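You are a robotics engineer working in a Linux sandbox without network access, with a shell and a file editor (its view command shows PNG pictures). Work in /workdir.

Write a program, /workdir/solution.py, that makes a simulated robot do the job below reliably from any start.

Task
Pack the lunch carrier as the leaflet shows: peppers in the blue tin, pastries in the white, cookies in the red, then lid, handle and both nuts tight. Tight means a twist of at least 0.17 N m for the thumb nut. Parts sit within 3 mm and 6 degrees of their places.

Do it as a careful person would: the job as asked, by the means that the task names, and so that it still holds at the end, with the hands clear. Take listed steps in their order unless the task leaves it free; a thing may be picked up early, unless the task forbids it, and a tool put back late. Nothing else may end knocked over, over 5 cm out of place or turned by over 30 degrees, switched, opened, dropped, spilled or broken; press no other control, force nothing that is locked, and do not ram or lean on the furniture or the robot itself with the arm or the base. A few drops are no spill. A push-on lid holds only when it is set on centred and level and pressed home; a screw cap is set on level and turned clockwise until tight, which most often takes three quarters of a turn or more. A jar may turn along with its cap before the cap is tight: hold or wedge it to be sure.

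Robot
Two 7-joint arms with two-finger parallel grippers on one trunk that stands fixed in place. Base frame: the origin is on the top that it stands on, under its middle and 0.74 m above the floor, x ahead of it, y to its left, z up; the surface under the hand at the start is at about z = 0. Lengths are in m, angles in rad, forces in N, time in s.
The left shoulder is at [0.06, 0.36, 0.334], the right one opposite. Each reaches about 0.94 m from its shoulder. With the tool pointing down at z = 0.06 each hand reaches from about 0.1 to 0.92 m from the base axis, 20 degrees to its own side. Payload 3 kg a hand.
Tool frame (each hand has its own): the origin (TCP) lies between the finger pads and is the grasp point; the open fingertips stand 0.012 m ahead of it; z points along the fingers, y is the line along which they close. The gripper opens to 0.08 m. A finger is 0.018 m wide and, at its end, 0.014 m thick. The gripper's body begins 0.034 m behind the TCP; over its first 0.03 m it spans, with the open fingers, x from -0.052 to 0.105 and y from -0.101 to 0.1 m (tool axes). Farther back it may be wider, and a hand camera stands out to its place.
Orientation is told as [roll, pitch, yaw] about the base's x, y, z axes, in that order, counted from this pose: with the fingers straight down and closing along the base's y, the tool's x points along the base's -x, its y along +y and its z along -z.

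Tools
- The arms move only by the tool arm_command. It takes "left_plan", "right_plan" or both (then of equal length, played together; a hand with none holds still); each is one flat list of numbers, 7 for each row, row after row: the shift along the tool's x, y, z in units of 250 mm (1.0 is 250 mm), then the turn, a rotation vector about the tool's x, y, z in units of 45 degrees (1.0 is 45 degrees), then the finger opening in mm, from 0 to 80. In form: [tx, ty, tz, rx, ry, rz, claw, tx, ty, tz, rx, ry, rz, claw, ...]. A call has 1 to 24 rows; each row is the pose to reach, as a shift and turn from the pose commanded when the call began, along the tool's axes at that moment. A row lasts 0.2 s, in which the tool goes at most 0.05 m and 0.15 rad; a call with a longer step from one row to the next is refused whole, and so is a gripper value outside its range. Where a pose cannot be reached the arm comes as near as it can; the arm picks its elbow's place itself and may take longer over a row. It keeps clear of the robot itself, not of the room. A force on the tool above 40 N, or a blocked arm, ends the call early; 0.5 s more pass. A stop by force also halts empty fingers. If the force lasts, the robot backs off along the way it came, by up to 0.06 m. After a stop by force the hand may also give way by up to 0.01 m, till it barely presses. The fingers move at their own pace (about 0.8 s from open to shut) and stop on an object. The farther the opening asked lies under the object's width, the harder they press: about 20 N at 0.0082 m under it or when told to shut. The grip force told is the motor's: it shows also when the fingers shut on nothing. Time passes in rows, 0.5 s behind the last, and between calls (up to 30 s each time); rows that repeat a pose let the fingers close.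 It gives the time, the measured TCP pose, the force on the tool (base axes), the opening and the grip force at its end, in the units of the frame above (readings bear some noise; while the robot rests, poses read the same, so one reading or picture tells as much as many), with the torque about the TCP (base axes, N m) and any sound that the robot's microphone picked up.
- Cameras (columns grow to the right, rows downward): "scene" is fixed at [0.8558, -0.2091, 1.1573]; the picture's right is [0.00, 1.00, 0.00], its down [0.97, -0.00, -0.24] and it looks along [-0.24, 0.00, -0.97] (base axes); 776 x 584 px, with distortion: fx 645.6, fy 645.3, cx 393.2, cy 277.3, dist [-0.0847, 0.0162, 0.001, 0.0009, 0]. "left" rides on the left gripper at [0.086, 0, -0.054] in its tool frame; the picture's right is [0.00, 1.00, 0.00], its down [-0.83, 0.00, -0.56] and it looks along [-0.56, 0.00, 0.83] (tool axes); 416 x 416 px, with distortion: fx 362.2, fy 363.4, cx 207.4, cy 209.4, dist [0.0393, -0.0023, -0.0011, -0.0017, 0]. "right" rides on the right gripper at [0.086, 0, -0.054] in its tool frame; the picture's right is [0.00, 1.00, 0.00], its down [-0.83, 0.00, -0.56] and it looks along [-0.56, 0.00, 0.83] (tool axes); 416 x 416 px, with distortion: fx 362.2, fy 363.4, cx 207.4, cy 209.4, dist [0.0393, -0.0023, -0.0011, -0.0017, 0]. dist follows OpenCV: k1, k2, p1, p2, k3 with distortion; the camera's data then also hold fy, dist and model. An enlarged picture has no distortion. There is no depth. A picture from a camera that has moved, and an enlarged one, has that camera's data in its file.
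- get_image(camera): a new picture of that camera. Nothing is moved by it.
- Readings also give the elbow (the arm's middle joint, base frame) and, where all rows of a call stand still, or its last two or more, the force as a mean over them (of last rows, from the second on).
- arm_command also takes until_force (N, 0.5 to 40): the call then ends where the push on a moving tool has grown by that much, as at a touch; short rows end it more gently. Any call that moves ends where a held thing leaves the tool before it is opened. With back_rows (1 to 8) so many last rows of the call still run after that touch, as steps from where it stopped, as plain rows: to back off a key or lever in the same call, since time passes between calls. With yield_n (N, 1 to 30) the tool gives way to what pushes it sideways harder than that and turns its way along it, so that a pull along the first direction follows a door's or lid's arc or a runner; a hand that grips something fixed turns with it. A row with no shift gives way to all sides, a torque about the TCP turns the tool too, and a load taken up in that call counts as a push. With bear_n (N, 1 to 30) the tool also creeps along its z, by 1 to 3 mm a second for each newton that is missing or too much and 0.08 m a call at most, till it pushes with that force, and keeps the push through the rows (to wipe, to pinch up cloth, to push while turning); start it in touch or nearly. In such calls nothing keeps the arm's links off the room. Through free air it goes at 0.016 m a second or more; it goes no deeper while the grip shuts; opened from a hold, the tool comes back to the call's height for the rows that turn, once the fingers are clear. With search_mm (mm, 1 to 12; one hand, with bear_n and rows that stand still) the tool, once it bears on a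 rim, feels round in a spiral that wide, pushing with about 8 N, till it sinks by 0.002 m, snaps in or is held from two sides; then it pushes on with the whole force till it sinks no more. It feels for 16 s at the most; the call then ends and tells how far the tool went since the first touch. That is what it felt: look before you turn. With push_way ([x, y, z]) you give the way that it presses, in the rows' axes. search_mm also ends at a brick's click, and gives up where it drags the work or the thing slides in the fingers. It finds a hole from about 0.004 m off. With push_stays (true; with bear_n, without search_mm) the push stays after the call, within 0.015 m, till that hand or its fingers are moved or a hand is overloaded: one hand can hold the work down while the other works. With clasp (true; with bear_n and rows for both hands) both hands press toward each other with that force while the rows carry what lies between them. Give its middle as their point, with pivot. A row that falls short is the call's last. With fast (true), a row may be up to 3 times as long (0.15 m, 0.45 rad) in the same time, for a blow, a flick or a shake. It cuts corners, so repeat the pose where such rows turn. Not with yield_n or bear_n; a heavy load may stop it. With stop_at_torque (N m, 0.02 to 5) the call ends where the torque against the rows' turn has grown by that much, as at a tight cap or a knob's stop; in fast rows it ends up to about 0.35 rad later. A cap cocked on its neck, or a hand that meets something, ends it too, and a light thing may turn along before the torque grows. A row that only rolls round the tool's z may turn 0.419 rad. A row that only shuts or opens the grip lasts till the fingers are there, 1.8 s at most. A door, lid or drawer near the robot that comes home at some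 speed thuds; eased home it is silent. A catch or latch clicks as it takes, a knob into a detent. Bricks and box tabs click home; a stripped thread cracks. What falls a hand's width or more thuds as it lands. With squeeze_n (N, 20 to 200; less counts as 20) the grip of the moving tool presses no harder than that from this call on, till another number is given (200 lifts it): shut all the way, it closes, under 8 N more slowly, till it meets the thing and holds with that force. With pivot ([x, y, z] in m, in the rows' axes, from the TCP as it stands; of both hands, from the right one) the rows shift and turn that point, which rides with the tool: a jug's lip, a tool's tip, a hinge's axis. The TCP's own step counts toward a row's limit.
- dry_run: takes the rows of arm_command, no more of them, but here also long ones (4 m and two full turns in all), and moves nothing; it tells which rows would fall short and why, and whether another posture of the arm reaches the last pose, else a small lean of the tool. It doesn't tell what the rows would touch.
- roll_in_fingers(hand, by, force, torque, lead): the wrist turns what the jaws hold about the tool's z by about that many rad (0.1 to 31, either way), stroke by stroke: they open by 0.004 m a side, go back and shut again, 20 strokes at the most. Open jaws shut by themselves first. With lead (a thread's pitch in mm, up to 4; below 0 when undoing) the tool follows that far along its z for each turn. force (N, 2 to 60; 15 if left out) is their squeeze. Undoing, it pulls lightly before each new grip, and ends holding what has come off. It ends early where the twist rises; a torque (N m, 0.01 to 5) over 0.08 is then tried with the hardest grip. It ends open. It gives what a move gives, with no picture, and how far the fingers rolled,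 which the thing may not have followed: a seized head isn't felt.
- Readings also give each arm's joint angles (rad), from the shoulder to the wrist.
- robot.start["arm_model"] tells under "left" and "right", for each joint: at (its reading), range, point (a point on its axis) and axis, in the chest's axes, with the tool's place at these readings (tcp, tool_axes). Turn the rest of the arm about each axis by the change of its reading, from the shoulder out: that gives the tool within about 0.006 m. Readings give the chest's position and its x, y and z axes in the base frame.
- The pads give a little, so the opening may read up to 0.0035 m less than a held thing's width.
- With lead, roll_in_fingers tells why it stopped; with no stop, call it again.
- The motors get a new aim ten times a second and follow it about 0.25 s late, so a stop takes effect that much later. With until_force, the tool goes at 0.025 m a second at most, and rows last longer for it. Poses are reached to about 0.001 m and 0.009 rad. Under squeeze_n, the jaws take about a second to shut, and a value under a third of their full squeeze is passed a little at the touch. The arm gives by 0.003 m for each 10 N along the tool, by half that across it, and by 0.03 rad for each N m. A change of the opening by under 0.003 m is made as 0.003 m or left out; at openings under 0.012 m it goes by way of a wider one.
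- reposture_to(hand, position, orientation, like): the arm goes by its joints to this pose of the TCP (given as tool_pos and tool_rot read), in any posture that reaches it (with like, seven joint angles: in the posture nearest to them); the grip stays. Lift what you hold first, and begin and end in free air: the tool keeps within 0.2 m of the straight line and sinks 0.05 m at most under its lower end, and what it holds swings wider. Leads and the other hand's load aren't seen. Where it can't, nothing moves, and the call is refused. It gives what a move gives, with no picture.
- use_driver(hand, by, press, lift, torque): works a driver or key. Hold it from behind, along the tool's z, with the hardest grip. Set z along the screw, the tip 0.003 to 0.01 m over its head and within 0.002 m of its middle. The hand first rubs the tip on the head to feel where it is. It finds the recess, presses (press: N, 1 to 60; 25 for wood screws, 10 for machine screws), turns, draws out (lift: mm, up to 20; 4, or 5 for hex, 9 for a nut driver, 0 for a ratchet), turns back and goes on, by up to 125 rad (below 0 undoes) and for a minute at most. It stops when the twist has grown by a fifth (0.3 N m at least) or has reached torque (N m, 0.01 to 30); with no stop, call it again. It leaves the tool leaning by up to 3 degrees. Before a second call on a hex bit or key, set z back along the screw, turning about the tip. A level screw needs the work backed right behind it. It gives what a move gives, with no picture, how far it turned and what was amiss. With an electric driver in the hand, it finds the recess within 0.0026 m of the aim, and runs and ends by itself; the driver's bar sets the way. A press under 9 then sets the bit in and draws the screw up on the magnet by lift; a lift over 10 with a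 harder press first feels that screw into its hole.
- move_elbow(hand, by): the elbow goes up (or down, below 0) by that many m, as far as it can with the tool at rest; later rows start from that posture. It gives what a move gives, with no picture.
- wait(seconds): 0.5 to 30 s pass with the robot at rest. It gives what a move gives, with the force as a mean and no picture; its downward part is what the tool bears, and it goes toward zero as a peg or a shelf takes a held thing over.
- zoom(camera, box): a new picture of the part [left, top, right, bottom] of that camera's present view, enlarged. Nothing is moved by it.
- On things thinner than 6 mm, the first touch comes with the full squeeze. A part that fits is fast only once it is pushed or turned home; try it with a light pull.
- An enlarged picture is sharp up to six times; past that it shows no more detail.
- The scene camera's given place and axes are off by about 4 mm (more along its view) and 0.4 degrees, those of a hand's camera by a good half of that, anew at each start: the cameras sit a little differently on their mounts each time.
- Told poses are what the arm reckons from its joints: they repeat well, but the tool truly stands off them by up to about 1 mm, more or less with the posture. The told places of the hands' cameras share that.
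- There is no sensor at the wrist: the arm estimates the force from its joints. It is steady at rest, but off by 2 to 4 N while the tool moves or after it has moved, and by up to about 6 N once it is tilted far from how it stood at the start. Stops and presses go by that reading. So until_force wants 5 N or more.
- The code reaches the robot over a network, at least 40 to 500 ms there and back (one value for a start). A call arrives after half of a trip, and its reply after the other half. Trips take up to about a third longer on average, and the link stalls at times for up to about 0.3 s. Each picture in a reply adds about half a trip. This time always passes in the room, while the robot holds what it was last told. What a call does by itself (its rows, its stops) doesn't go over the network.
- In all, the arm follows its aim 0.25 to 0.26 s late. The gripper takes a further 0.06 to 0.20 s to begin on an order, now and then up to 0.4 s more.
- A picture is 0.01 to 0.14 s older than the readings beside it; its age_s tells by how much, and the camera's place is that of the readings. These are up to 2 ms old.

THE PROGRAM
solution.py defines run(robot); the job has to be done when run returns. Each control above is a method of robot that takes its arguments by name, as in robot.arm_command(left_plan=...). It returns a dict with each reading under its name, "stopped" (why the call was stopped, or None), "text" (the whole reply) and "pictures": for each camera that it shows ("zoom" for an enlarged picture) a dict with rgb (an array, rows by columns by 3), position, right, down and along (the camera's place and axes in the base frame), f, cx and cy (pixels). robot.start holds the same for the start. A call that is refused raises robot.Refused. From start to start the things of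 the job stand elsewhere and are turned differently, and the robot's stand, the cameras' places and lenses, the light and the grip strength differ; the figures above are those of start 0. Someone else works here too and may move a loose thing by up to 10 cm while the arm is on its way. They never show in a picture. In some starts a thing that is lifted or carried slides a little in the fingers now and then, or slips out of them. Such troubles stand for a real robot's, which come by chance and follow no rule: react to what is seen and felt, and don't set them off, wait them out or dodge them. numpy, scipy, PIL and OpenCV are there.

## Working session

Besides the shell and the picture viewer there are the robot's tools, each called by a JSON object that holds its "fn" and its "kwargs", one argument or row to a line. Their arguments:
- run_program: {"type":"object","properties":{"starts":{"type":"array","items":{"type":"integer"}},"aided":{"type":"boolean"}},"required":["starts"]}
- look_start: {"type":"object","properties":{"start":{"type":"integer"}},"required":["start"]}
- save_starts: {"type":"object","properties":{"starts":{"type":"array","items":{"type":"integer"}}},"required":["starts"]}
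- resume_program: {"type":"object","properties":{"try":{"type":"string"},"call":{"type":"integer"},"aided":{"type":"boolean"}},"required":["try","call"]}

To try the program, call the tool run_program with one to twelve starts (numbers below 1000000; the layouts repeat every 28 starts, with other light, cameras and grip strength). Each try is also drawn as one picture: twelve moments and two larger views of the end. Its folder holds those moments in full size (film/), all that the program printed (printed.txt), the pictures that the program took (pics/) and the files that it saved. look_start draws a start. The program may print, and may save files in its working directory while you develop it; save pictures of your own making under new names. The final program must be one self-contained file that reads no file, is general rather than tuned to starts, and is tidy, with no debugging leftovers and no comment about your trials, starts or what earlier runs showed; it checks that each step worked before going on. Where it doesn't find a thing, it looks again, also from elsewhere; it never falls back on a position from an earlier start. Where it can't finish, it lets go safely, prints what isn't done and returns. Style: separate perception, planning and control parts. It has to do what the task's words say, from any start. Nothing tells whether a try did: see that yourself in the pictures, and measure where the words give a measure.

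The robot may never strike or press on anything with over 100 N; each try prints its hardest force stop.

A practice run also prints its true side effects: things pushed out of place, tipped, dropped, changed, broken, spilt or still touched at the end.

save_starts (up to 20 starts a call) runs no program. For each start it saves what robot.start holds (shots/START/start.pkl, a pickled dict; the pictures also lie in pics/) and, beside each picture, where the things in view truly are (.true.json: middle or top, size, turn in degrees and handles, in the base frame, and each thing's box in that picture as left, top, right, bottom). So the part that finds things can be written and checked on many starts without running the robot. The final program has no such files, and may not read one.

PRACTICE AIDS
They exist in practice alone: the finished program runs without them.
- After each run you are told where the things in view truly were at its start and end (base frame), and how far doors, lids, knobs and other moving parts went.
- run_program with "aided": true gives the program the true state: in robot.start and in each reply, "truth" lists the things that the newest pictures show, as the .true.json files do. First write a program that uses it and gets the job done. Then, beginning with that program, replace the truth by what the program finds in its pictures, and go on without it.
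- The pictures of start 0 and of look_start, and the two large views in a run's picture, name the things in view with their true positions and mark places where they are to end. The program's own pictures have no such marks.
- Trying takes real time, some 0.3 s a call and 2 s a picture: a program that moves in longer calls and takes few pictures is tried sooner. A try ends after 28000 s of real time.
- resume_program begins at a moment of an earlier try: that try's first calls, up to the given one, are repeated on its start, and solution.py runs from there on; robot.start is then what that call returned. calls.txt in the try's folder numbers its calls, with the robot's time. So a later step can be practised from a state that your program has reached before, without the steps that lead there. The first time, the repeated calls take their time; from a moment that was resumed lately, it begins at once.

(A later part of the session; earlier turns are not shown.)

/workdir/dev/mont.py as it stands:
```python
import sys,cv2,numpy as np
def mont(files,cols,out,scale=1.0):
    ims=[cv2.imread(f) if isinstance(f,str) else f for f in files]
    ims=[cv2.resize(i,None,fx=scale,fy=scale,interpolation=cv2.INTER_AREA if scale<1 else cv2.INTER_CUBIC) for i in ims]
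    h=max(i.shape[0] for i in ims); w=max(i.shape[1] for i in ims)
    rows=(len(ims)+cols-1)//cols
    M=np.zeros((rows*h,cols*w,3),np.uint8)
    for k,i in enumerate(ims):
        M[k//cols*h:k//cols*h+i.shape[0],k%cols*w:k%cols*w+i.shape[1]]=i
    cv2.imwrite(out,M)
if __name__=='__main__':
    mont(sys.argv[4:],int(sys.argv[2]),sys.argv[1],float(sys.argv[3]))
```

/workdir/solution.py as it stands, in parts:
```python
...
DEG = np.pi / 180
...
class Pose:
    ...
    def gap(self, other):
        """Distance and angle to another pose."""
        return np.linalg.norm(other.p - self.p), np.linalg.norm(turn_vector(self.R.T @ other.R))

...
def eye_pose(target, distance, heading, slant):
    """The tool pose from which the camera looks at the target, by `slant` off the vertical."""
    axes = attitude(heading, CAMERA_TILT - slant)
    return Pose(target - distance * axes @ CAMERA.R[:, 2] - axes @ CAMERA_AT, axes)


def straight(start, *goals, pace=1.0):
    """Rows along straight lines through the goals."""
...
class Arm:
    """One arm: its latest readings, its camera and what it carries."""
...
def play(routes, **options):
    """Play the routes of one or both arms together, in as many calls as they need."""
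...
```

View /workdir/v/m.png

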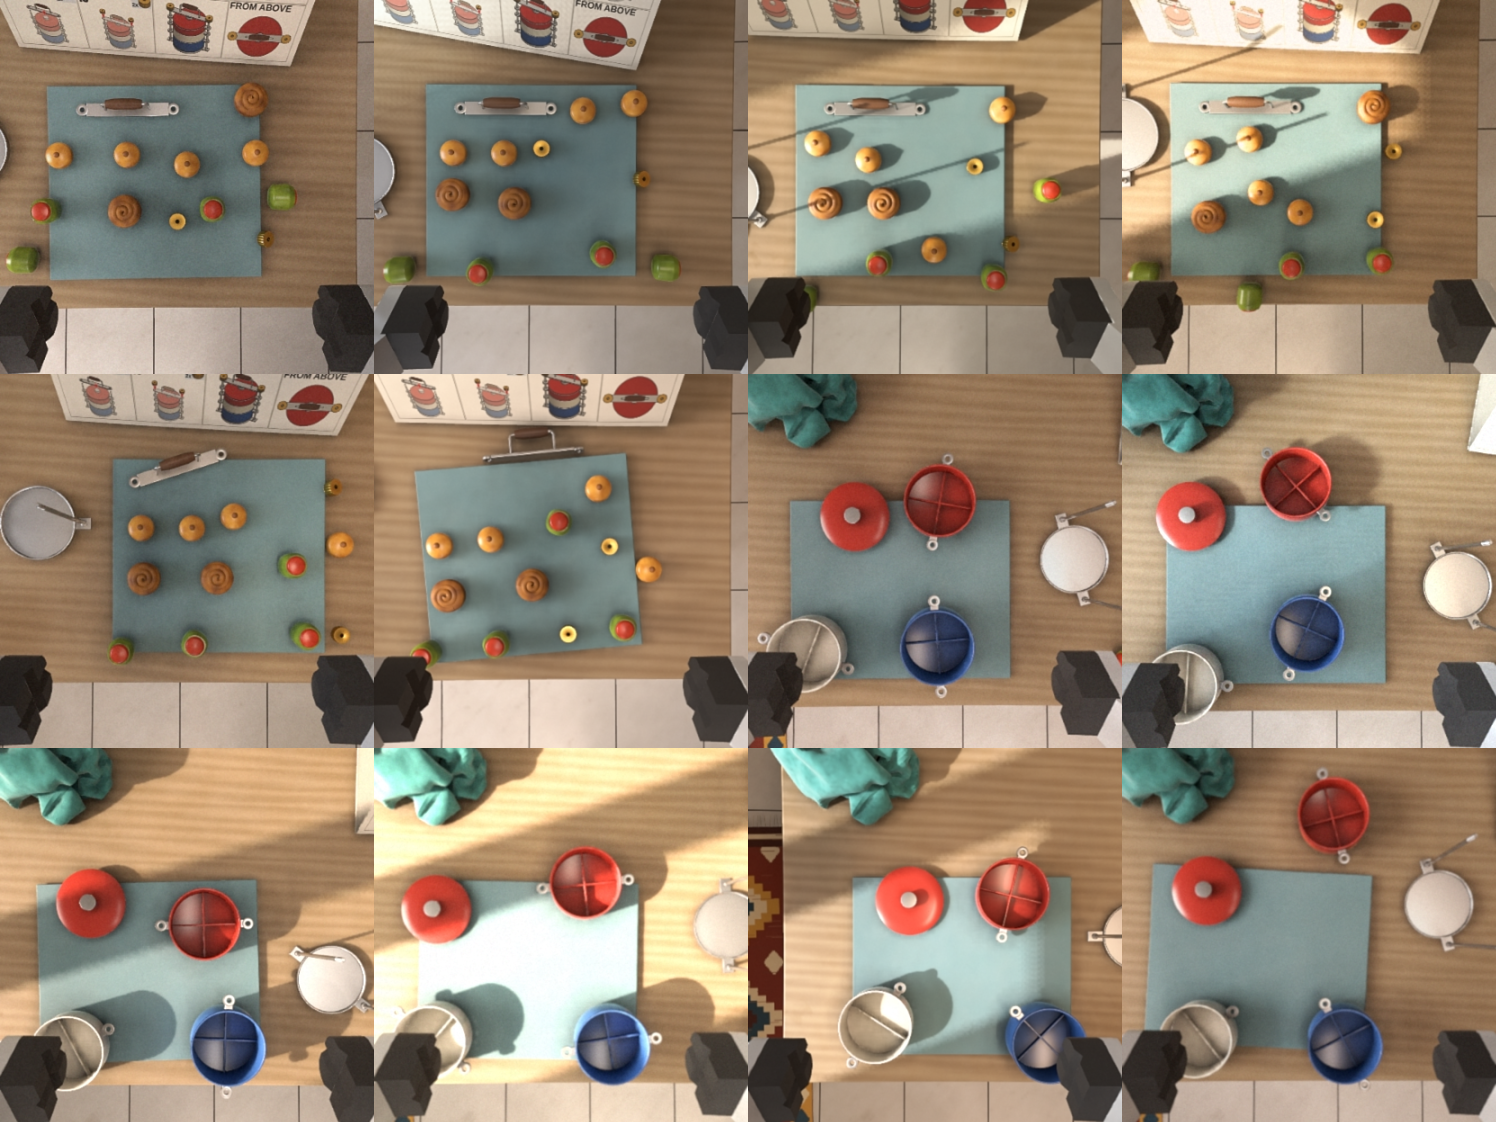

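```bash
cd /workdir && python3 - <<'E'
import json,pickle,glob,collections
names=collections.defaultdict(list)
for s in range(28):
    for f in glob.glob(f'shots/{s}/pics/*.true.json'):
        for t in json.load(open(f))['things']:
            names[t['name']].append((s,tuple(t['centre']),tuple(t['size']),t['yaw'],t['tilt']))
for k,v in names.items():
    v=sorted(set(v)); print(k,len(v),set(x[2] for x in v))
    if 'board' in k or 'nut' in k or 'leaf' in k: print('   ',[(x[0],x[1],x[3],x[4]) for x in v][:30])
st=pickle.load(open('shots/0/start.pkl','rb'))
print(st.keys()); print(st['arm_model']['left']['range'], st['arm_model']['right']['range'])
E
ls runs/005_start0/pics runs/011_start0/pics | head -70
```

```text
carrier frame 28 {(0.16, 0.114, 0.165)}
blue food tin 28 {(0.158, 0.114, 0.056)}
white food tin 28 {(0.158, 0.114, 0.044)}
red food tin 28 {(0.158, 0.114, 0.036)}
stuffed pepper 112 {(0.04, 0.04, 0.041)}
coiled pastry 56 {(0.05, 0.05, 0.021)}
syrup cookie 112 {(0.04, 0.04, 0.022)}
carrier lid 28 {(0.114, 0.114, 0.026)}
carrier handle 27 {(0.158, 0.02, 0.044)}
thumb nut 1 {(0.025, 0.025, 0.012)}
    [(18, (0.528, 0.217, 0.014), -147.0, 0)]
dict_keys(['stopped', 'text', 'time_s', 'left_tool_pos', 'left_tool_rot', 'left_ft_force', 'left_ft_torque', 'left_gripper_width', 'left_gripper_force', 'left_joint angles', 'left_elbow', 'right_tool_pos', 'right_tool_rot', 'right_ft_force', 'right_ft_torque', 'right_gripper_width', 'right_gripper_force', 'right_joint angles', 'right_elbow', 'chest position', 'chest axes', 'pictures', 'arm_model'])
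[[-2.86234, 2.86234], [-1.72788, 1.72788], [-2.86234, 2.86234], [0.10472, 3.03687], [-2.86234, 2.86234], [-0.57596, 3.12414], [-3.64774, 2.07694]] [[-2.86234, 2.86234], [-1.72788, 1.72788], [-2.86234, 2.86234], [0.10472, 3.03687], [-2.86234, 2.86234], [-0.57596, 3.12414], [-3.64774, 2.07694]]
runs/005_start0/pics:
000_left.json
000_left.png
000_right.json
000_right.png
000_scene.json
000_scene.png
003_zoom.json
003_zoom.png
006_zoom.json
006_zoom.png
008_zoom.json
008_zoom.png
011_zoom.json
011_zoom.png
013_zoom.json
013_zoom.png
015_zoom.json
015_zoom.png
018_zoom.json
018_zoom.png
020_zoom.json
020_zoom.png
024_zoom.json
024_zoom.png
026_zoom.json
026_zoom.png
029_zoom.json
029_zoom.png
031_zoom.json
031_zoom.png
035_zoom.json
035_zoom.png
038_zoom.json
038_zoom.png
040_zoom.json
040_zoom.png
043_zoom.json
043_zoom.png
045_zoom.json
045_zoom.png
048_zoom.json
048_zoom.png
050_zoom.json
050_zoom.png
053_zoom.json
053_zoom.png
055_zoom.json
055_zoom.png
058_zoom.json
058_zoom.png
060_zoom.json
060_zoom.png
063_zoom.json
063_zoom.png

runs/011_start0/pics:
000_left.json
000_left.png
000_right.json
000_right.png
000_scene.json
000_scene.png
```

```bash
cd /workdir && python3 dev/mont.py v/m.png 4 0.9 runs/008_start{0,2,10,22}/pics/006_left.png runs/008_start{0,2,10,22}/pics/009_left.png
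```

```text
[ WARN:0@0.020] global loadsave.cpp:275 findDecoder imread_('runs/008_start2/pics/006_left.png'): can't open/read file: check file path/integrity
Traceback (most recent call last):
  File "/workdir/dev/mont.py", line 12, in <module>
    mont(sys.argv[4:],int(sys.argv[2]),sys.argv[1],float(sys.argv[3]))
    ~~~~^^^^^^^^^^^^^^^^^^^^^^^^^^^^^^^^^^^^^^^^^^^^^^^^^^^^^^^^^^^^^^
  File "/workdir/dev/mont.py", line 4, in mont
    ims=[cv2.resize(i,None,fx=scale,fy=scale,interpolation=cv2.INTER_AREA if scale<1 else cv2.INTER_CUBIC) for i in ims]
         ~~~~~~~~~~^^^^^^^^^^^^^^^^^^^^^^^^^^^^^^^^^^^^^^^^^^^^^^^^^^^^^^^^^^^^^^^^^^^^^^^^^^^^^^^^^^^^^^^
cv2.error: OpenCV(4.12.0) /io/opencv/modules/imgproc/src/resize.cpp:4208: error: (-215:Assertion failed) !ssize.empty() in function 'resize'
```

View /workdir/v/m.png

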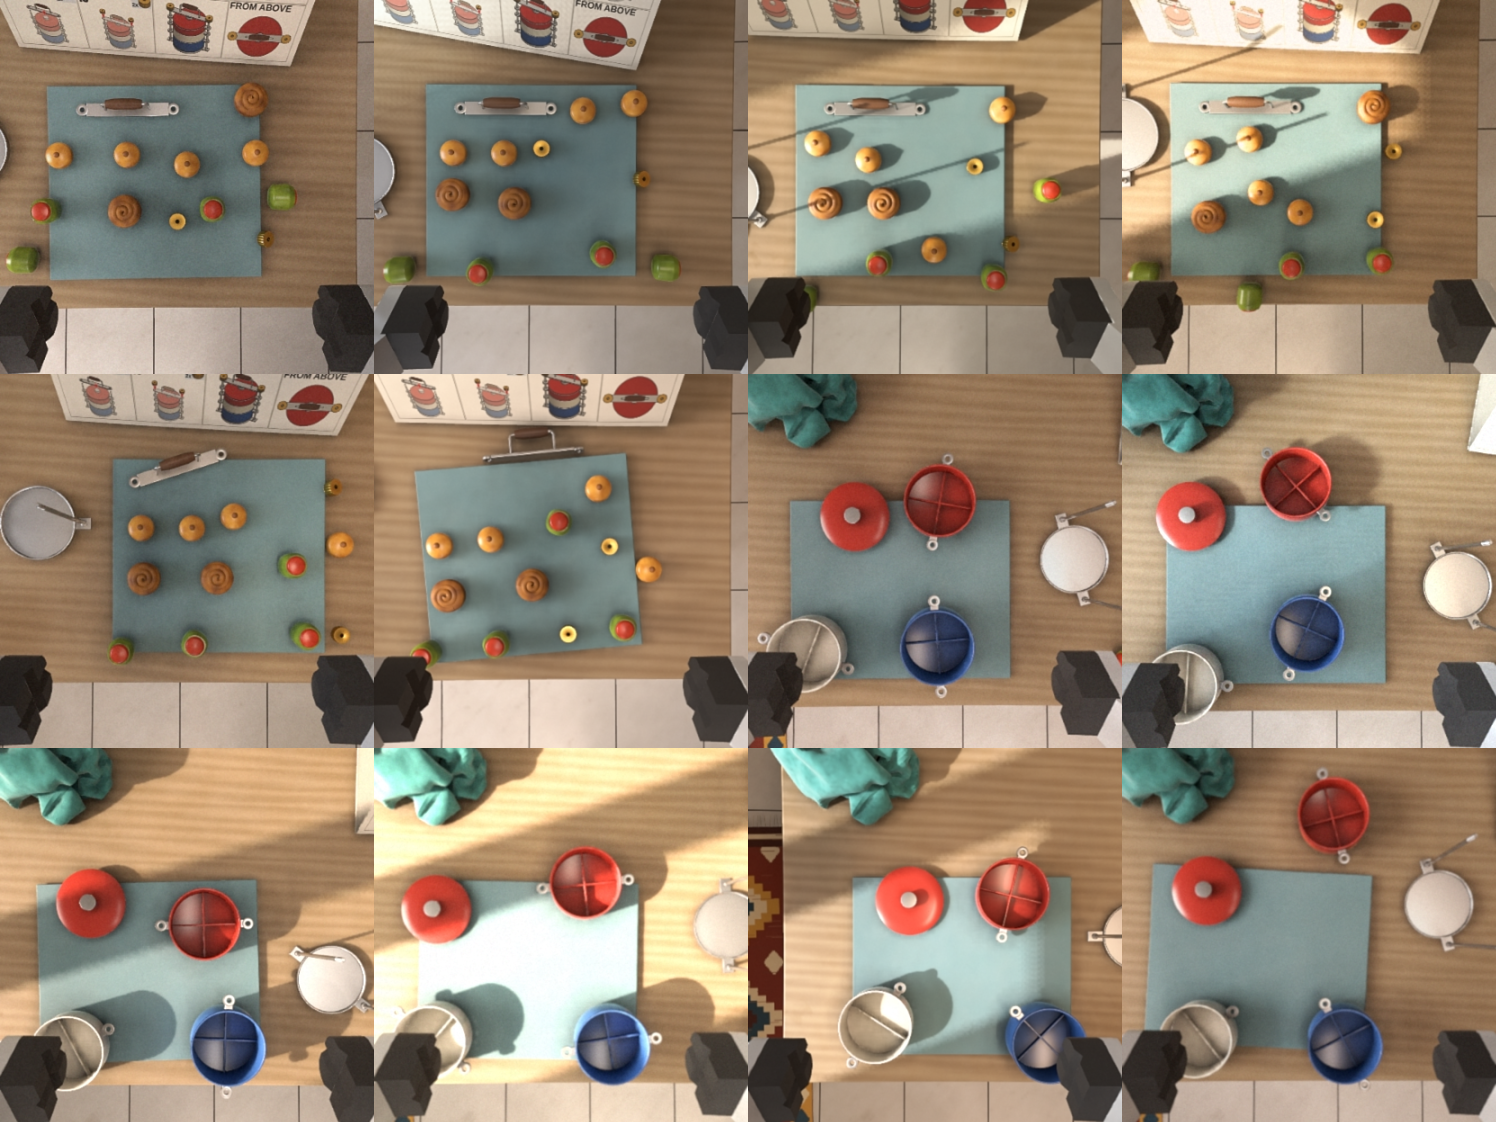

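```bash
cd /workdir && python3 - <<'E'
import json,glob
for s in range(28):
    T={}
    for f in glob.glob(f'shots/{s}/pics/*.true.json'):
        for t in json.load(open(f))['things']: T[(t['name'],tuple(t['centre']))]=t
    print(s,[(t['name'].split()[-1 if 'tin' not in t['name'] else 0],t['tilt'],t['centre'][:2]) for t in T.values() if t['tilt']>2])
E
cat > dev/x5.py <<'E'

import json
def run(robot):
    L, R = Arm(robot, 'left'), Arm(robot, 'right'); L.other, R.other = R, L
    P = lambda x, y, d, s: eye_pose(np.array([x, y, 0.0]), d, 0, s * DEG)
    out = []
    for a, b in ((P(0.53, 0.15, 0.54, 25), P(0.46, -0.42, 0.60, 22)), (P(0.55, 0.25, 0.42, 0), P(0.48, -0.28, 0.52, 0)), (P(0.55, 0.03, 0.42, 0), P(0.50, -0.52, 0.52, 0))):
        r = play({L: straight(L.tool, a), R: straight(R.tool, b)})
        print(r['time_s'], np.round(L.tool.gap(a), 3), np.round(R.tool.gap(b), 3))
        for side in ('left', 'right'):
            out.append(robot.get_image(camera=side)['truth'])
    json.dump(out, open('truth.json', 'w'))
E
cat src/[a-e]_*.py dev/x5.py > solution.py
```

```text
0 [('pepper', 86, [0.638, -0.098]), ('pepper', 86, [0.544, 0.296])]
1 [('pepper', 86, [0.636, -0.103]), ('pepper', 86, [0.703, 0.042])]
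2 [('red', 6, [0.341, -0.441]), ('pepper', 86, [0.656, -0.1]), ('pepper', 86, [0.653, 0.309])]
3 [('pepper', 86, [0.641, 0.303])]
4 [('pepper', 86, [0.704, -0.048])]
5 [('pepper', 86, [0.676, -0.103]), ('pepper', 86, [0.585, 0.307])]
6 [('cookie', 15, [0.476, 0.282])]
7 [('pepper', 10, [0.406, 0.284])]
8 [('pepper', 86, [0.664, -0.1]), ('pepper', 86, [0.7, 0.06])]
9 [('red', 6, [0.344, -0.321])]
10 []
11 [('pepper', 86, [0.625, 0.307]), ('pepper', 14, [0.418, 0.283]), ('cookie', 17, [0.56, 0.279])]
12 [('pepper', 10, [0.627, 0.284]), ('cookie', 25, [0.547, 0.272])]
13 [('red', 5, [0.319, -0.393]), ('cookie', 19, [0.489, 0.276])]
14 [('pepper', 86, [0.549, 0.308]), ('pepper', 86, [0.618, 0.297])]
15 [('red', 9, [0.365, -0.413])]
16 [('red', 5, [0.312, -0.38]), ('pepper', 86, [0.703, 0.04])]
17 [('red', 6, [0.348, -0.366]), ('cookie', 20, [0.57, 0.275])]
18 [('pepper', 86, [0.703, -0.007]), ('cookie', 15, [0.53, 0.281])]
19 [('pepper', 86, [0.701, 0.035])]
20 []
21 [('red', 7, [0.356, -0.393]), ('pepper', 86, [0.535, 0.311])]
22 [('cookie', 9, [0.545, 0.288]), ('handle', 94, [0.347, 0.107])]
23 [('pepper', 8, [0.466, 0.284])]
24 [('pepper', 86, [0.645, -0.1]), ('cookie', 14, [0.532, 0.283])]
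25 [('red', 8, [0.361, -0.362]), ('cookie', 17, [0.429, 0.279]), ('cookie', 14, [0.642, 0.284])]
26 []
27 [('red', 5, [0.309, -0.409]), ('pepper', 86, [0.604, -0.106]), ('cookie', 15, [0.438, 0.282])]
```

{"fn": "run_program", "kwargs": {
  "starts": [0,1,8,10,11,12,14,15,18,22,25,27],
  "aided": true
}}

```text
start 0: the program ran to its end; ended at 9 s after 9 calls; force stops 0; side effects: none; picture: runs/013_start0/film.png
truly, at the start (base frame, m): carrier frame middle [0.47, -0.183, 0.082], turned 16.0 degrees; blue food tin middle [0.604, -0.414, 0.036], turned 4.0 degrees; white food tin middle [0.617, -0.621, 0.03], turned 69.0 degrees; red food tin middle [0.377, -0.409, 0.026], turned 169.0 degrees; stuffed pepper middle [0.638, -0.098, 0.019], turned 173.0 degrees; stuffed pepper middle [0.564, -0.059, 0.029], turned 96.0 degrees; stuffed pepper middle [0.562, 0.189, 0.029], turned -83.0 degrees; stuffed pepper middle [0.544, 0.296, 0.019], turned 3.0 degrees; coiled pastry middle [0.565, 0.056, 0.019], turned 19.0 degrees; coiled pastry middle [0.397, 0.249, 0.019], turned -128.0 degrees; syrup cookie middle [0.48, -0.044, 0.019], turned 160.0 degrees; syrup cookie middle [0.479, 0.059, 0.019], turned 91.0 degrees; syrup cookie middle [0.494, 0.151, 0.019], turned 100.0 degrees; syrup cookie middle [0.477, 0.257, 0.019], turned -14.0 degrees; carrier lid middle [0.398, -0.55, 0.021], turned -179.0 degrees; carrier handle middle [0.409, 0.06, 0.03], turned 91.0 degrees
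truly, at the end (base frame, m): carrier frame middle [0.47, -0.183, 0.082], turned 16.0 degrees; blue food tin middle [0.604, -0.414, 0.036], turned 4.0 degrees; white food tin middle [0.617, -0.621, 0.03], turned 69.0 degrees; red food tin middle [0.377, -0.409, 0.026], turned 169.0 degrees; stuffed pepper middle [0.638, -0.098, 0.019], turned 173.0 degrees; stuffed pepper middle [0.564, -0.059, 0.029], turned 96.0 degrees; stuffed pepper middle [0.562, 0.189, 0.029], turned -83.0 degrees; coiled pastry middle [0.565, 0.056, 0.019], turned 19.0 degrees; coiled pastry middle [0.397, 0.249, 0.019], turned -128.0 degrees; syrup cookie middle [0.48, -0.044, 0.019], turned 160.0 degrees; syrup cookie middle [0.479, 0.059, 0.019], turned 91.0 degrees; syrup cookie middle [0.494, 0.151, 0.019], turned 100.0 degrees; syrup cookie middle [0.477, 0.257, 0.019], turned -14.0 degrees; carrier lid middle [0.398, -0.55, 0.021], turned -179.0 degrees; carrier handle middle [0.409, 0.06, 0.03], turned 91.0 degrees; thumb nut middle [0.609, 0.273, 0.012], turned -129.0 degrees
2.4 [0.    0.004] [0.    0.005]
5.5 [0.001 0.008] [0.001 0.003]
8.5 [0.001 0.004] [0.003 0.007]

start 1: the program ran to its end; ended at 8 s after 9 calls; force stops 0; side effects: none; picture: runs/013_start1/film.png
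truly, at the start (base frame, m): carrier frame middle [0.508, -0.178, 0.082], turned 87.0 degrees; blue food tin middle [0.6, -0.429, 0.036], turned -179.0 degrees; white food tin middle [0.582, -0.614, 0.03], turned -102.0 degrees; red food tin middle [0.379, -0.391, 0.026], turned 35.0 degrees; stuffed pepper middle [0.636, -0.103, 0.019], turned 22.0 degrees; stuffed pepper middle [0.703, 0.042, 0.02], turned 99.0 degrees; stuffed pepper middle [0.617, 0.112, 0.029], turned -90.0 degrees; stuffed pepper middle [0.563, 0.206, 0.029], turned 166.0 degrees; coiled pastry middle [0.555, -0.015, 0.019], turned 90.0 degrees; coiled pastry middle [0.645, 0.212, 0.019], turned -166.0 degrees; syrup cookie middle [0.539, 0.067, 0.019], turned 148.0 degrees; syrup cookie middle [0.478, 0.058, 0.019], turned 90.0 degrees; syrup cookie middle [0.393, 0.26, 0.019], turned 19.0 degrees; syrup cookie middle [0.487, 0.212, 0.019], turned 94.0 degrees; carrier lid middle [0.429, -0.559, 0.021], turned 86.0 degrees; carrier handle middle [0.408, 0.06, 0.03], turned 90.0 degrees
truly, at the end (base frame, m): carrier frame middle [0.508, -0.178, 0.082], turned 87.0 degrees; blue food tin middle [0.6, -0.429, 0.036], turned -179.0 degrees; white food tin middle [0.582, -0.614, 0.03], turned -102.0 degrees; red food tin middle [0.379, -0.391, 0.026], turned 35.0 degrees; stuffed pepper middle [0.636, -0.103, 0.019], turned 22.0 degrees; stuffed pepper middle [0.703, 0.042, 0.02], turned 99.0 degrees; stuffed pepper middle [0.617, 0.112, 0.029], turned -90.0 degrees; stuffed pepper middle [0.563, 0.206, 0.029], turned 166.0 degrees; coiled pastry middle [0.555, -0.015, 0.019], turned 90.0 degrees; coiled pastry middle [0.645, 0.212, 0.019], turned -166.0 degrees; syrup cookie middle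 [0.539, 0.067, 0.019], turned 148.0 degrees; syrup cookie middle [0.478, 0.058, 0.019], turned 90.0 degrees; syrup cookie middle [0.393, 0.26, 0.019], turned 19.0 degrees; syrup cookie middle [0.487, 0.212, 0.019], turned 94.0 degrees; carrier lid middle [0.429, -0.559, 0.021], turned 86.0 degrees; carrier handle middle [0.408, 0.06, 0.03], turned 90.0 degrees
2.4 [0.001 0.005] [0.001 0.009]
5.0 [0.001 0.003] [0.003 0.011]
8.0 [0.001 0.004] [0.001 0.003]

start 8: the program ran to its end; ended at 9 s after 9 calls; force stops 0; side effects: none; picture: runs/013_start8/film.png
truly, at the start (base frame, m): carrier frame middle [0.451, -0.14, 0.082], turned -178.0 degrees; blue food tin middle [0.638, -0.343, 0.036], turned -81.0 degrees; white food tin middle [0.633, -0.627, 0.03], turned -130.0 degrees; red food tin middle [0.384, -0.382, 0.026], turned -84.0 degrees; stuffed pepper middle [0.664, -0.1, 0.019], turned 22.0 degrees; stuffed pepper middle [0.7, 0.06, 0.019], turned -85.0 degrees; stuffed pepper middle [0.65, 0.125, 0.029], turned -75.0 degrees; stuffed pepper middle [0.643, 0.258, 0.029], turned 100.0 degrees; coiled pastry middle [0.577, -0.003, 0.019], turned -112.0 degrees; coiled pastry middle [0.41, 0.25, 0.019], turned -57.0 degrees; syrup cookie middle [0.478, -0.02, 0.019], turned 90.0 degrees; syrup cookie middle [0.458, 0.059, 0.019], turned 145.0 degrees; syrup cookie middle [0.571, 0.137, 0.019], turned -74.0 degrees; syrup cookie middle [0.54, 0.076, 0.019], turned -13.0 degrees; carrier lid middle [0.424, -0.629, 0.021], turned -96.0 degrees; carrier handle middle [0.408, 0.06, 0.03], turned 90.0 degrees
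truly, at the end (base frame, m): carrier frame middle [0.451, -0.14, 0.082], turned -178.0 degrees; blue food tin middle [0.638, -0.343, 0.036], turned -81.0 degrees; white food tin middle [0.633, -0.627, 0.03], turned -130.0 degrees; red food tin middle [0.384, -0.382, 0.026], turned -84.0 degrees; stuffed pepper middle [0.664, -0.1, 0.019], turned 22.0 degrees; stuffed pepper middle [0.7, 0.06, 0.019], turned -85.0 degrees; stuffed pepper middle [0.65, 0.125, 0.029], turned -75.0 degrees; stuffed pepper middle [0.643, 0.258, 0.029], turned 100.0 degrees; coiled pastry middle [0.577, -0.003, 0.019], turned -112.0 degrees; coiled pastry middle [0.41, 0.25, 0.019], turned -57.0 degrees; syrup cookie middle [0.478, -0.02, 0.019], turned 90.0 degrees; syrup cookie middle [0.458, 0.059, 0.019], turned 145.0 degrees; syrup cookie middle [0.571, 0.137, 0.019], turned -74.0 degrees; syrup cookie middle [0.54, 0.076, 0.019], turned -13.0 degrees; carrier lid middle [0.424, -0.629, 0.021], turned -96.0 degrees; carrier handle middle [0.408, 0.06, 0.03], turned 90.0 degrees
2.2 [0.001 0.005] [0.    0.008]
5.2 [0.002 0.006] [0.002 0.009]
8.2 [0.001 0.004] [0.002 0.004]

start 10: the program ran to its end; ended at 10 s after 9 calls; force stops 0; side effects: none; picture: runs/013_start10/film.png
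truly, at the start (base frame, m): carrier frame middle [0.47, -0.08, 0.082], turned 90.0 degrees; blue food tin middle [0.636, -0.246, 0.036], turned 45.0 degrees; white food tin middle [0.611, -0.514, 0.03], turned -33.0 degrees; red food tin middle [0.403, -0.296, 0.026], turned -14.0 degrees; stuffed pepper middle [0.662, 0.053, 0.029], turned -100.0 degrees; stuffed pepper middle [0.651, 0.162, 0.029], turned -125.0 degrees; stuffed pepper middle [0.639, 0.327, 0.029], turned -42.0 degrees; stuffed pepper middle [0.535, 0.308, 0.029], turned 1.0 degrees; coiled pastry middle [0.555, 0.085, 0.019], turned 90.0 degrees; coiled pastry middle [0.554, 0.196, 0.019], turned 159.0 degrees; syrup cookie middle [0.478, 0.08, 0.019], turned 90.0 degrees; syrup cookie middle [0.478, 0.158, 0.019], turned 90.0 degrees; syrup cookie middle [0.46, 0.222, 0.019], turned -154.0 degrees; syrup cookie middle [0.503, 0.387, 0.011], turned -82.0 degrees; carrier lid middle [0.411, -0.463, 0.021], turned 113.0 degrees; carrier handle middle [0.385, 0.136, 0.03], turned 108.0 degrees
truly, at the end (base frame, m): carrier frame middle [0.47, -0.08, 0.082], turned 90.0 degrees; blue food tin middle [0.636, -0.246, 0.036], turned 45.0 degrees; white food tin middle [0.611, -0.514, 0.03], turned -33.0 degrees; red food tin middle [0.403, -0.296, 0.026], turned -14.0 degrees; stuffed pepper middle [0.662, 0.053, 0.029], turned -100.0 degrees; stuffed pepper middle [0.651, 0.162, 0.029], turned -125.0 degrees; stuffed pepper middle [0.639, 0.327, 0.029], turned -42.0 degrees; stuffed pepper middle [0.535, 0.308, 0.029], turned 1.0 degrees; coiled pastry middle [0.555, 0.085, 0.019], turned 90.0 degrees; coiled pastry middle [0.554, 0.196, 0.019], turned 159.0 degrees; syrup cookie middle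 [0.478, 0.08, 0.019], turned 90.0 degrees; syrup cookie middle [0.478, 0.158, 0.019], turned 90.0 degrees; syrup cookie middle [0.46, 0.222, 0.019], turned -154.0 degrees; syrup cookie middle [0.503, 0.387, 0.011], turned -82.0 degrees; carrier lid middle [0.411, -0.463, 0.021], turned 113.0 degrees; carrier handle middle [0.385, 0.136, 0.03], turned 108.0 degrees
2.9 [0.    0.004] [0.001 0.005]
6.4 [0.001 0.004] [0.001 0.007]
9.1 [0.    0.002] [0.002 0.001]

start 11: the program ran to its end; ended at 11 s after 9 calls; force stops 0; side effects: none; picture: runs/013_start11/film.png
truly, at the start (base frame, m): carrier frame middle [0.476, -0.166, 0.082], turned 89.0 degrees; blue food tin middle [0.632, -0.401, 0.036], turned 22.0 degrees; white food tin middle [0.592, -0.575, 0.03], turned 88.0 degrees; red food tin middle [0.323, -0.305, 0.019], turned -97.0 degrees; stuffed pepper middle [0.63, -0.02, 0.029], turned 90.0 degrees; stuffed pepper middle [0.63, 0.058, 0.029], turned 90.0 degrees; stuffed pepper middle [0.625, 0.307, 0.019], turned 6.0 degrees; stuffed pepper middle [0.418, 0.283, 0.023], turned -28.0 degrees; coiled pastry middle [0.548, -0.023, 0.019], turned 175.0 degrees; coiled pastry middle [0.555, 0.075, 0.019], turned 90.0 degrees; syrup cookie middle [0.478, -0.02, 0.019], turned 90.0 degrees; syrup cookie middle [0.478, 0.058, 0.019], turned 90.0 degrees; syrup cookie middle [0.56, 0.279, 0.015], turned -124.0 degrees; syrup cookie middle [0.411, 0.201, 0.019], turned 3.0 degrees; carrier lid middle [0.427, -0.609, 0.021], turned 39.0 degrees; carrier handle middle [0.408, 0.06, 0.03], turned 90.0 degrees
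truly, at the end (base frame, m): carrier frame middle [0.476, -0.166, 0.082], turned 89.0 degrees; blue food tin middle [0.632, -0.401, 0.036], turned 22.0 degrees; white food tin middle [0.592, -0.575, 0.03], turned 88.0 degrees; red food tin middle [0.323, -0.305, 0.019], turned -97.0 degrees; stuffed pepper middle [0.63, -0.02, 0.029], turned 90.0 degrees; stuffed pepper middle [0.63, 0.058, 0.029], turned 90.0 degrees; stuffed pepper middle [0.625, 0.307, 0.019], turned 6.0 degrees; coiled pastry middle [0.548, -0.023, 0.019], turned 175.0 degrees; coiled pastry middle [0.555, 0.075, 0.019], turned 90.0 degrees; syrup cookie middle [0.478, -0.02, 0.019], turned 90.0 degrees; syrup cookie middle [0.478, 0.058, 0.019], turned 90.0 degrees; syrup cookie middle [0.56, 0.279, 0.015], turned -124.0 degrees; syrup cookie middle [0.411, 0.201, 0.019], turned 3.0 degrees; carrier lid middle [0.427, -0.609, 0.021], turned 39.0 degrees; carrier handle middle [0.408, 0.06, 0.03], turned 90.0 degrees; thumb nut middle [0.636, 0.133, 0.014], turned 135.0 degrees
2.5 [0.    0.004] [0.001 0.006]
6.3 [0.002 0.006] [0.002 0.004]
10.0 [0.002 0.006] [0.003 0.009]

start 12: the program ran to its end; ended at 9 s after 9 calls; force stops 0; side effects: none; picture: runs/013_start12/film.png
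truly, at the start (base frame, m): carrier frame middle [0.453, -0.162, 0.082], turned -15.0 degrees; blue food tin middle [0.595, -0.382, 0.036], turned 90.0 degrees; white food tin middle [0.656, -0.621, 0.03], turned -66.0 degrees; red food tin middle [0.393, -0.391, 0.026], turned -125.0 degrees; stuffed pepper middle [0.669, -0.049, 0.029], turned 115.0 degrees; stuffed pepper middle [0.63, 0.058, 0.029], turned 90.0 degrees; stuffed pepper middle [0.63, 0.136, 0.029], turned 90.0 degrees; stuffed pepper middle [0.627, 0.284, 0.022], turned -102.0 degrees; coiled pastry middle [0.563, -0.025, 0.019], turned -98.0 degrees; coiled pastry middle [0.498, 0.157, 0.019], turned 79.0 degrees; syrup cookie middle [0.559, 0.044, 0.019], turned 121.0 degrees; syrup cookie middle [0.492, 0.053, 0.019], turned -166.0 degrees; syrup cookie middle [0.547, 0.272, 0.017], turned 122.0 degrees; syrup cookie middle [0.406, 0.185, 0.019], turned 69.0 degrees; carrier lid middle [0.403, -0.608, 0.021], turned 66.0 degrees; carrier handle middle [0.408, 0.06, 0.03], turned 90.0 degrees
truly, at the end (base frame, m): carrier frame middle [0.453, -0.162, 0.082], turned -15.0 degrees; blue food tin middle [0.595, -0.382, 0.036], turned 90.0 degrees; white food tin middle [0.656, -0.621, 0.03], turned -66.0 degrees; red food tin middle [0.393, -0.391, 0.026], turned -125.0 degrees; stuffed pepper middle [0.669, -0.049, 0.029], turned 115.0 degrees; stuffed pepper middle [0.63, 0.058, 0.029], turned 90.0 degrees; stuffed pepper middle [0.63, 0.136, 0.029], turned 90.0 degrees; stuffed pepper middle [0.627, 0.284, 0.022], turned -102.0 degrees; coiled pastry middle [0.563, -0.025, 0.019], turned -98.0 degrees; coiled pastry middle [0.498, 0.157, 0.019], turned 79.0 degrees; syrup cookie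 middle [0.559, 0.044, 0.019], turned 121.0 degrees; syrup cookie middle [0.492, 0.053, 0.019], turned -166.0 degrees; syrup cookie middle [0.547, 0.272, 0.017], turned 122.0 degrees; syrup cookie middle [0.406, 0.185, 0.019], turned 69.0 degrees; carrier lid middle [0.403, -0.608, 0.021], turned 66.0 degrees; carrier handle middle [0.408, 0.06, 0.03], turned 90.0 degrees
2.4 [0.001 0.003] [0.001 0.009]
5.5 [0.001 0.005] [0.002 0.006]
8.6 [0.002 0.002] [0.002 0.006]

start 14: the program ran to its end; ended at 8 s after 9 calls; force stops 0; side effects: none; picture: runs/013_start14/film.png
truly, at the start (base frame, m): carrier frame middle [0.503, -0.186, 0.082], turned 78.0 degrees; blue food tin middle [0.588, -0.401, 0.036], turned 95.0 degrees; white food tin middle [0.648, -0.582, 0.03], turned -17.0 degrees; red food tin middle [0.281, -0.318, 0.018], turned -28.0 degrees; stuffed pepper middle [0.63, -0.02, 0.029], turned 90.0 degrees; stuffed pepper middle [0.668, 0.188, 0.029], turned 115.0 degrees; stuffed pepper middle [0.549, 0.308, 0.019], turned -4.0 degrees; stuffed pepper middle [0.618, 0.297, 0.019], turned 176.0 degrees; coiled pastry middle [0.564, -0.001, 0.019], turned 81.0 degrees; coiled pastry middle [0.58, 0.133, 0.019], turned -31.0 degrees; syrup cookie middle [0.461, -0.018, 0.019], turned -26.0 degrees; syrup cookie middle [0.478, 0.058, 0.019], turned 90.0 degrees; syrup cookie middle [0.402, 0.183, 0.019], turned -135.0 degrees; syrup cookie middle [0.455, 0.263, 0.019], turned -55.0 degrees; carrier lid middle [0.444, -0.611, 0.021], turned 171.0 degrees; carrier handle middle [0.408, 0.06, 0.03], turned 90.0 degrees
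truly, at the end (base frame, m): carrier frame middle [0.503, -0.186, 0.082], turned 78.0 degrees; blue food tin middle [0.588, -0.401, 0.036], turned 95.0 degrees; white food tin middle [0.648, -0.582, 0.03], turned -17.0 degrees; red food tin middle [0.281, -0.318, 0.018], turned -28.0 degrees; stuffed pepper middle [0.63, -0.02, 0.029], turned 90.0 degrees; stuffed pepper middle [0.668, 0.188, 0.029], turned 115.0 degrees; stuffed pepper middle [0.549, 0.308, 0.019], turned -4.0 degrees; stuffed pepper middle [0.618, 0.297, 0.019], turned 176.0 degrees; coiled pastry middle [0.564, -0.001, 0.019], turned 81.0 degrees; coiled pastry middle [0.58, 0.133, 0.019], turned -31.0 degrees; syrup cookie middle [0.461, -0.018, 0.019], turned -26.0 degrees; syrup cookie middle [0.478, 0.058, 0.019], turned 90.0 degrees; syrup cookie middle [0.402, 0.183, 0.019], turned -135.0 degrees; syrup cookie middle [0.455, 0.263, 0.019], turned -55.0 degrees; carrier lid middle [0.444, -0.611, 0.021], turned 171.0 degrees; carrier handle middle [0.408, 0.06, 0.03], turned 90.0 degrees
2.0 [0.    0.005] [0.001 0.008]
5.0 [0.002 0.003] [0.002 0.011]
7.9 [0.001 0.003] [0.002 0.002]

start 15: the program ran to its end; ended at 11 s after 9 calls; force stops 0; side effects: none; picture: runs/013_start15/film.png
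truly, at the start (base frame, m): carrier frame middle [0.461, -0.195, 0.082], turned 163.0 degrees; blue food tin middle [0.636, -0.329, 0.036], turned -82.0 degrees; white food tin middle [0.654, -0.569, 0.03], turned -72.0 degrees; red food tin middle [0.365, -0.413, 0.026], turned -97.0 degrees; stuffed pepper middle [0.665, 0.141, 0.029], turned 38.0 degrees; stuffed pepper middle [0.654, 0.072, 0.029], turned -47.0 degrees; stuffed pepper middle [0.556, 0.287, 0.021], turned 73.0 degrees; stuffed pepper middle [0.651, 0.237, 0.029], turned -13.0 degrees; coiled pastry middle [0.563, -0.014, 0.019], turned 91.0 degrees; coiled pastry middle [0.57, 0.099, 0.019], turned 171.0 degrees; syrup cookie middle [0.466, -0.052, 0.019], turned -26.0 degrees; syrup cookie middle [0.47, 0.07, 0.019], turned 5.0 degrees; syrup cookie middle [0.547, 0.19, 0.019], turned -100.0 degrees; syrup cookie middle [0.475, 0.184, 0.019], turned -4.0 degrees; carrier lid middle [0.432, -0.592, 0.021], turned 106.0 degrees; carrier handle middle [0.387, 0.043, 0.03], turned -90.0 degrees
truly, at the end (base frame, m): carrier frame middle [0.461, -0.195, 0.082], turned 163.0 degrees; blue food tin middle [0.636, -0.329, 0.036], turned -82.0 degrees; white food tin middle [0.654, -0.569, 0.03], turned -72.0 degrees; red food tin middle [0.365, -0.413, 0.026], turned -97.0 degrees; stuffed pepper middle [0.665, 0.141, 0.029], turned 38.0 degrees; stuffed pepper middle [0.654, 0.072, 0.029], turned -47.0 degrees; stuffed pepper middle [0.556, 0.287, 0.021], turned 73.0 degrees; stuffed pepper middle [0.651, 0.237, 0.029], turned -13.0 degrees; coiled pastry middle [0.563, -0.014, 0.019], turned 91.0 degrees; coiled pastry middle [0.57, 0.099, 0.019], turned 171.0 degrees; syrup cookie middle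 [0.466, -0.052, 0.019], turned -26.0 degrees; syrup cookie middle [0.47, 0.07, 0.019], turned 5.0 degrees; syrup cookie middle [0.547, 0.19, 0.019], turned -100.0 degrees; syrup cookie middle [0.475, 0.184, 0.019], turned -4.0 degrees; carrier lid middle [0.432, -0.592, 0.021], turned 106.0 degrees; carrier handle middle [0.387, 0.043, 0.03], turned -90.0 degrees
2.5 [0.    0.005] [0.001 0.005]
6.5 [0.001 0.007] [0.001 0.008]
10.2 [0.001 0.005] [0.001 0.004]

start 18: the program ran to its end; ended at 8 s after 9 calls; force stops 0; side effects: none; picture: runs/013_start18/film.png
truly, at the start (base frame, m): carrier frame middle [0.433, -0.183, 0.082], turned 177.0 degrees; blue food tin middle [0.599, -0.328, 0.036], turned -174.0 degrees; white food tin middle [0.635, -0.518, 0.03], turned -130.0 degrees; red food tin middle [0.429, -0.383, 0.026], turned 94.0 degrees; stuffed pepper middle [0.703, -0.007, 0.019], turned -65.0 degrees; stuffed pepper middle [0.665, 0.219, 0.029], turned -41.0 degrees; stuffed pepper middle [0.614, 0.138, 0.029], turned 13.0 degrees; stuffed pepper middle [0.489, 0.139, 0.029], turned -136.0 degrees; coiled pastry middle [0.554, -0.044, 0.019], turned 54.0 degrees; coiled pastry middle [0.555, 0.075, 0.019], turned 90.0 degrees; syrup cookie middle [0.478, -0.02, 0.019], turned 90.0 degrees; syrup cookie middle [0.456, 0.038, 0.019], turned 90.0 degrees; syrup cookie middle [0.53, 0.281, 0.015], turned -132.0 degrees; syrup cookie middle [0.606, 0.289, 0.011], turned 58.0 degrees; carrier lid middle [0.396, -0.63, 0.021], turned 129.0 degrees; thumb nut middle [0.528, 0.217, 0.014], turned -147.0 degrees
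truly, at the end (base frame, m): carrier frame middle [0.433, -0.183, 0.082], turned 177.0 degrees; blue food tin middle [0.599, -0.328, 0.036], turned -174.0 degrees; white food tin middle [0.635, -0.518, 0.03], turned -130.0 degrees; red food tin middle [0.429, -0.383, 0.026], turned 94.0 degrees; stuffed pepper middle [0.703, -0.007, 0.019], turned -65.0 degrees; stuffed pepper middle [0.665, 0.219, 0.029], turned -41.0 degrees; stuffed pepper middle [0.614, 0.138, 0.029], turned 13.0 degrees; stuffed pepper middle [0.489, 0.139, 0.029], turned -136.0 degrees; coiled pastry middle [0.554, -0.044, 0.019], turned 54.0 degrees; coiled pastry middle [0.555, 0.075, 0.019], turned 90.0 degrees; syrup cookie middle [0.478, -0.02, 0.019], turned 90.0 degrees; syrup cookie middle [0.456, 0.038, 0.019], turned 90.0 degrees; syrup cookie middle [0.53, 0.281, 0.015], turned -132.0 degrees; syrup cookie middle [0.606, 0.289, 0.011], turned 58.0 degrees; carrier lid middle [0.396, -0.63, 0.021], turned 129.0 degrees; carrier handle middle [0.408, 0.06, 0.03], turned 90.0 degrees
2.4 [0.    0.003] [0.001 0.004]
4.5 [0.001 0.006] [0.002 0.006]
7.4 [0.001 0.004] [0.001 0.007]

start 22: the program ran to its end; ended at 10 s after 9 calls; force stops 0; side effects: none; picture: runs/013_start22/film.png
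truly, at the start (base frame, m): carrier frame middle [0.419, -0.203, 0.082], turned -165.0 degrees; blue food tin middle [0.64, -0.367, 0.036], turned 26.0 degrees; white food tin middle [0.634, -0.599, 0.03], turned -52.0 degrees; red food tin middle [0.276, -0.382, 0.018], turned 14.0 degrees; stuffed pepper middle [0.67, -0.051, 0.029], turned -57.0 degrees; stuffed pepper middle [0.655, 0.054, 0.029], turned 22.0 degrees; stuffed pepper middle [0.474, 0.148, 0.029], turned 73.0 degrees; stuffed pepper middle [0.631, 0.243, 0.029], turned -102.0 degrees; coiled pastry middle [0.583, -0.022, 0.019], turned -76.0 degrees; coiled pastry middle [0.567, 0.107, 0.019], turned 164.0 degrees; syrup cookie middle [0.507, -0.036, 0.019], turned -62.0 degrees; syrup cookie middle [0.497, 0.043, 0.019], turned -174.0 degrees; syrup cookie middle [0.545, 0.288, 0.014], turned 57.0 degrees; syrup cookie middle [0.42, 0.209, 0.019], turned 35.0 degrees; carrier lid middle [0.396, -0.592, 0.021], turned 1.0 degrees; carrier handle middle [0.347, 0.107, 0.009], turned -85.0 degrees
truly, at the end (base frame, m): carrier frame middle [0.419, -0.203, 0.082], turned -165.0 degrees; blue food tin middle [0.64, -0.367, 0.036], turned 26.0 degrees; white food tin middle [0.634, -0.599, 0.03], turned -52.0 degrees; red food tin middle [0.276, -0.382, 0.018], turned 14.0 degrees; stuffed pepper middle [0.67, -0.051, 0.029], turned -57.0 degrees; stuffed pepper middle [0.655, 0.054, 0.029], turned 22.0 degrees; stuffed pepper middle [0.474, 0.148, 0.029], turned 73.0 degrees; stuffed pepper middle [0.631, 0.243, 0.029], turned -102.0 degrees; coiled pastry middle [0.583, -0.022, 0.019], turned -76.0 degrees; coiled pastry middle [0.567, 0.107, 0.019], turned 164.0 degrees; syrup cookie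 middle [0.507, -0.036, 0.019], turned -62.0 degrees; syrup cookie middle [0.497, 0.043, 0.019], turned -174.0 degrees; syrup cookie middle [0.545, 0.288, 0.014], turned 57.0 degrees; syrup cookie middle [0.42, 0.209, 0.019], turned 35.0 degrees; carrier lid middle [0.396, -0.592, 0.021], turned 1.0 degrees; carrier handle middle [0.347, 0.107, 0.009], turned -85.0 degrees
2.5 [0.001 0.004] [0.001 0.008]
5.2 [0.001 0.006] [0.002 0.01 ]
8.7 [0.001 0.007] [0.001 0.005]

start 25: the program ran to its end; ended at 7 s after 9 calls; force stops 0; side effects: none; picture: runs/013_start25/film.png
truly, at the start (base frame, m): carrier frame middle [0.53, -0.174, 0.082], turned -22.0 degrees; blue food tin middle [0.595, -0.382, 0.036], turned 90.0 degrees; white food tin middle [0.658, -0.598, 0.03], turned -73.0 degrees; red food tin middle [0.361, -0.362, 0.025], turned -85.0 degrees; stuffed pepper middle [0.644, -0.004, 0.029], turned 51.0 degrees; stuffed pepper middle [0.63, 0.058, 0.029], turned 90.0 degrees; stuffed pepper middle [0.479, 0.178, 0.029], turned 172.0 degrees; stuffed pepper middle [0.606, 0.195, 0.029], turned -167.0 degrees; coiled pastry middle [0.547, -0.039, 0.019], turned 69.0 degrees; coiled pastry middle [0.562, 0.095, 0.019], turned 149.0 degrees; syrup cookie middle [0.478, -0.02, 0.019], turned 90.0 degrees; syrup cookie middle [0.478, 0.058, 0.019], turned 90.0 degrees; syrup cookie middle [0.429, 0.279, 0.015], turned -6.0 degrees; syrup cookie middle [0.642, 0.284, 0.015], turned 108.0 degrees; carrier lid middle [0.386, -0.623, 0.021], turned 92.0 degrees; carrier handle middle [0.408, 0.06, 0.03], turned 90.0 degrees
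truly, at the end (base frame, m): carrier frame middle [0.53, -0.174, 0.082], turned -22.0 degrees; blue food tin middle [0.595, -0.382, 0.036], turned 90.0 degrees; white food tin middle [0.658, -0.598, 0.03], turned -73.0 degrees; red food tin middle [0.361, -0.362, 0.025], turned -85.0 degrees; stuffed pepper middle [0.644, -0.004, 0.029], turned 51.0 degrees; stuffed pepper middle [0.63, 0.058, 0.029], turned 90.0 degrees; stuffed pepper middle [0.479, 0.178, 0.029], turned 172.0 degrees; stuffed pepper middle [0.606, 0.195, 0.029], turned -167.0 degrees; coiled pastry middle [0.547, -0.039, 0.019], turned 69.0 degrees; coiled pastry middle [0.562, 0.095, 0.019], turned 149.0 degrees; syrup cookie middle [0.478, -0.02, 0.019], turned 90.0 degrees; syrup cookie middle [0.478, 0.058, 0.019], turned 90.0 degrees; syrup cookie middle [0.429, 0.279, 0.015], turned -6.0 degrees; syrup cookie middle [0.642, 0.284, 0.015], turned 108.0 degrees; carrier lid middle [0.386, -0.623, 0.021], turned 92.0 degrees; carrier handle middle [0.408, 0.06, 0.03], turned 90.0 degrees
2.2 [0.    0.002] [0.001 0.004]
4.3 [0.001 0.006] [0.002 0.003]
7.1 [0.002 0.006] [0.001 0.001]

start 27: the program ran to its end; ended at 7 s after 9 calls; force stops 0; side effects: none; picture: runs/013_start27/film.png
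truly, at the start (base frame, m): carrier frame middle [0.43, -0.215, 0.082], turned -7.0 degrees; blue food tin middle [0.604, -0.379, 0.036], turned -98.0 degrees; white food tin middle [0.603, -0.576, 0.03], turned 32.0 degrees; red food tin middle [0.309, -0.409, 0.023], turned 170.0 degrees; stuffed pepper middle [0.63, -0.02, 0.029], turned 90.0 degrees; stuffed pepper middle [0.604, -0.106, 0.019], turned 148.0 degrees; stuffed pepper middle [0.578, 0.287, 0.021], turned -54.0 degrees; stuffed pepper middle [0.629, 0.159, 0.029], turned 101.0 degrees; coiled pastry middle [0.555, -0.015, 0.019], turned 90.0 degrees; coiled pastry middle [0.555, 0.075, 0.019], turned 90.0 degrees; syrup cookie middle [0.478, -0.02, 0.019], turned 90.0 degrees; syrup cookie middle [0.478, 0.058, 0.019], turned 90.0 degrees; syrup cookie middle [0.532, 0.148, 0.019], turned -129.0 degrees; syrup cookie middle [0.438, 0.282, 0.015], turned -34.0 degrees; carrier lid middle [0.419, -0.59, 0.021], turned 90.0 degrees; carrier handle middle [0.408, 0.06, 0.03], turned 90.0 degrees
truly, at the end (base frame, m): carrier frame middle [0.43, -0.215, 0.082], turned -7.0 degrees; blue food tin middle [0.604, -0.379, 0.036], turned -98.0 degrees; white food tin middle [0.603, -0.576, 0.03], turned 32.0 degrees; red food tin middle [0.309, -0.409, 0.023], turned 170.0 degrees; stuffed pepper middle [0.63, -0.02, 0.029], turned 90.0 degrees; stuffed pepper middle [0.604, -0.106, 0.019], turned 148.0 degrees; stuffed pepper middle [0.578, 0.287, 0.021], turned -54.0 degrees; stuffed pepper middle [0.629, 0.159, 0.029], turned 101.0 degrees; coiled pastry middle [0.555, -0.015, 0.019], turned 90.0 degrees; coiled pastry middle [0.555, 0.075, 0.019], turned 90.0 degrees; syrup cookie middle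 [0.478, -0.02, 0.019], turned 90.0 degrees; syrup cookie middle [0.478, 0.058, 0.019], turned 90.0 degrees; syrup cookie middle [0.532, 0.148, 0.019], turned -129.0 degrees; syrup cookie middle [0.438, 0.282, 0.015], turned -34.0 degrees; carrier lid middle [0.419, -0.59, 0.021], turned 90.0 degrees; carrier handle middle [0.408, 0.06, 0.03], turned 90.0 degrees
2.0 [0.    0.005] [0.    0.009]
4.8 [0.002 0.002] [0.003 0.006]
7.0 [0.001 0.004] [0.001 0.005]
```

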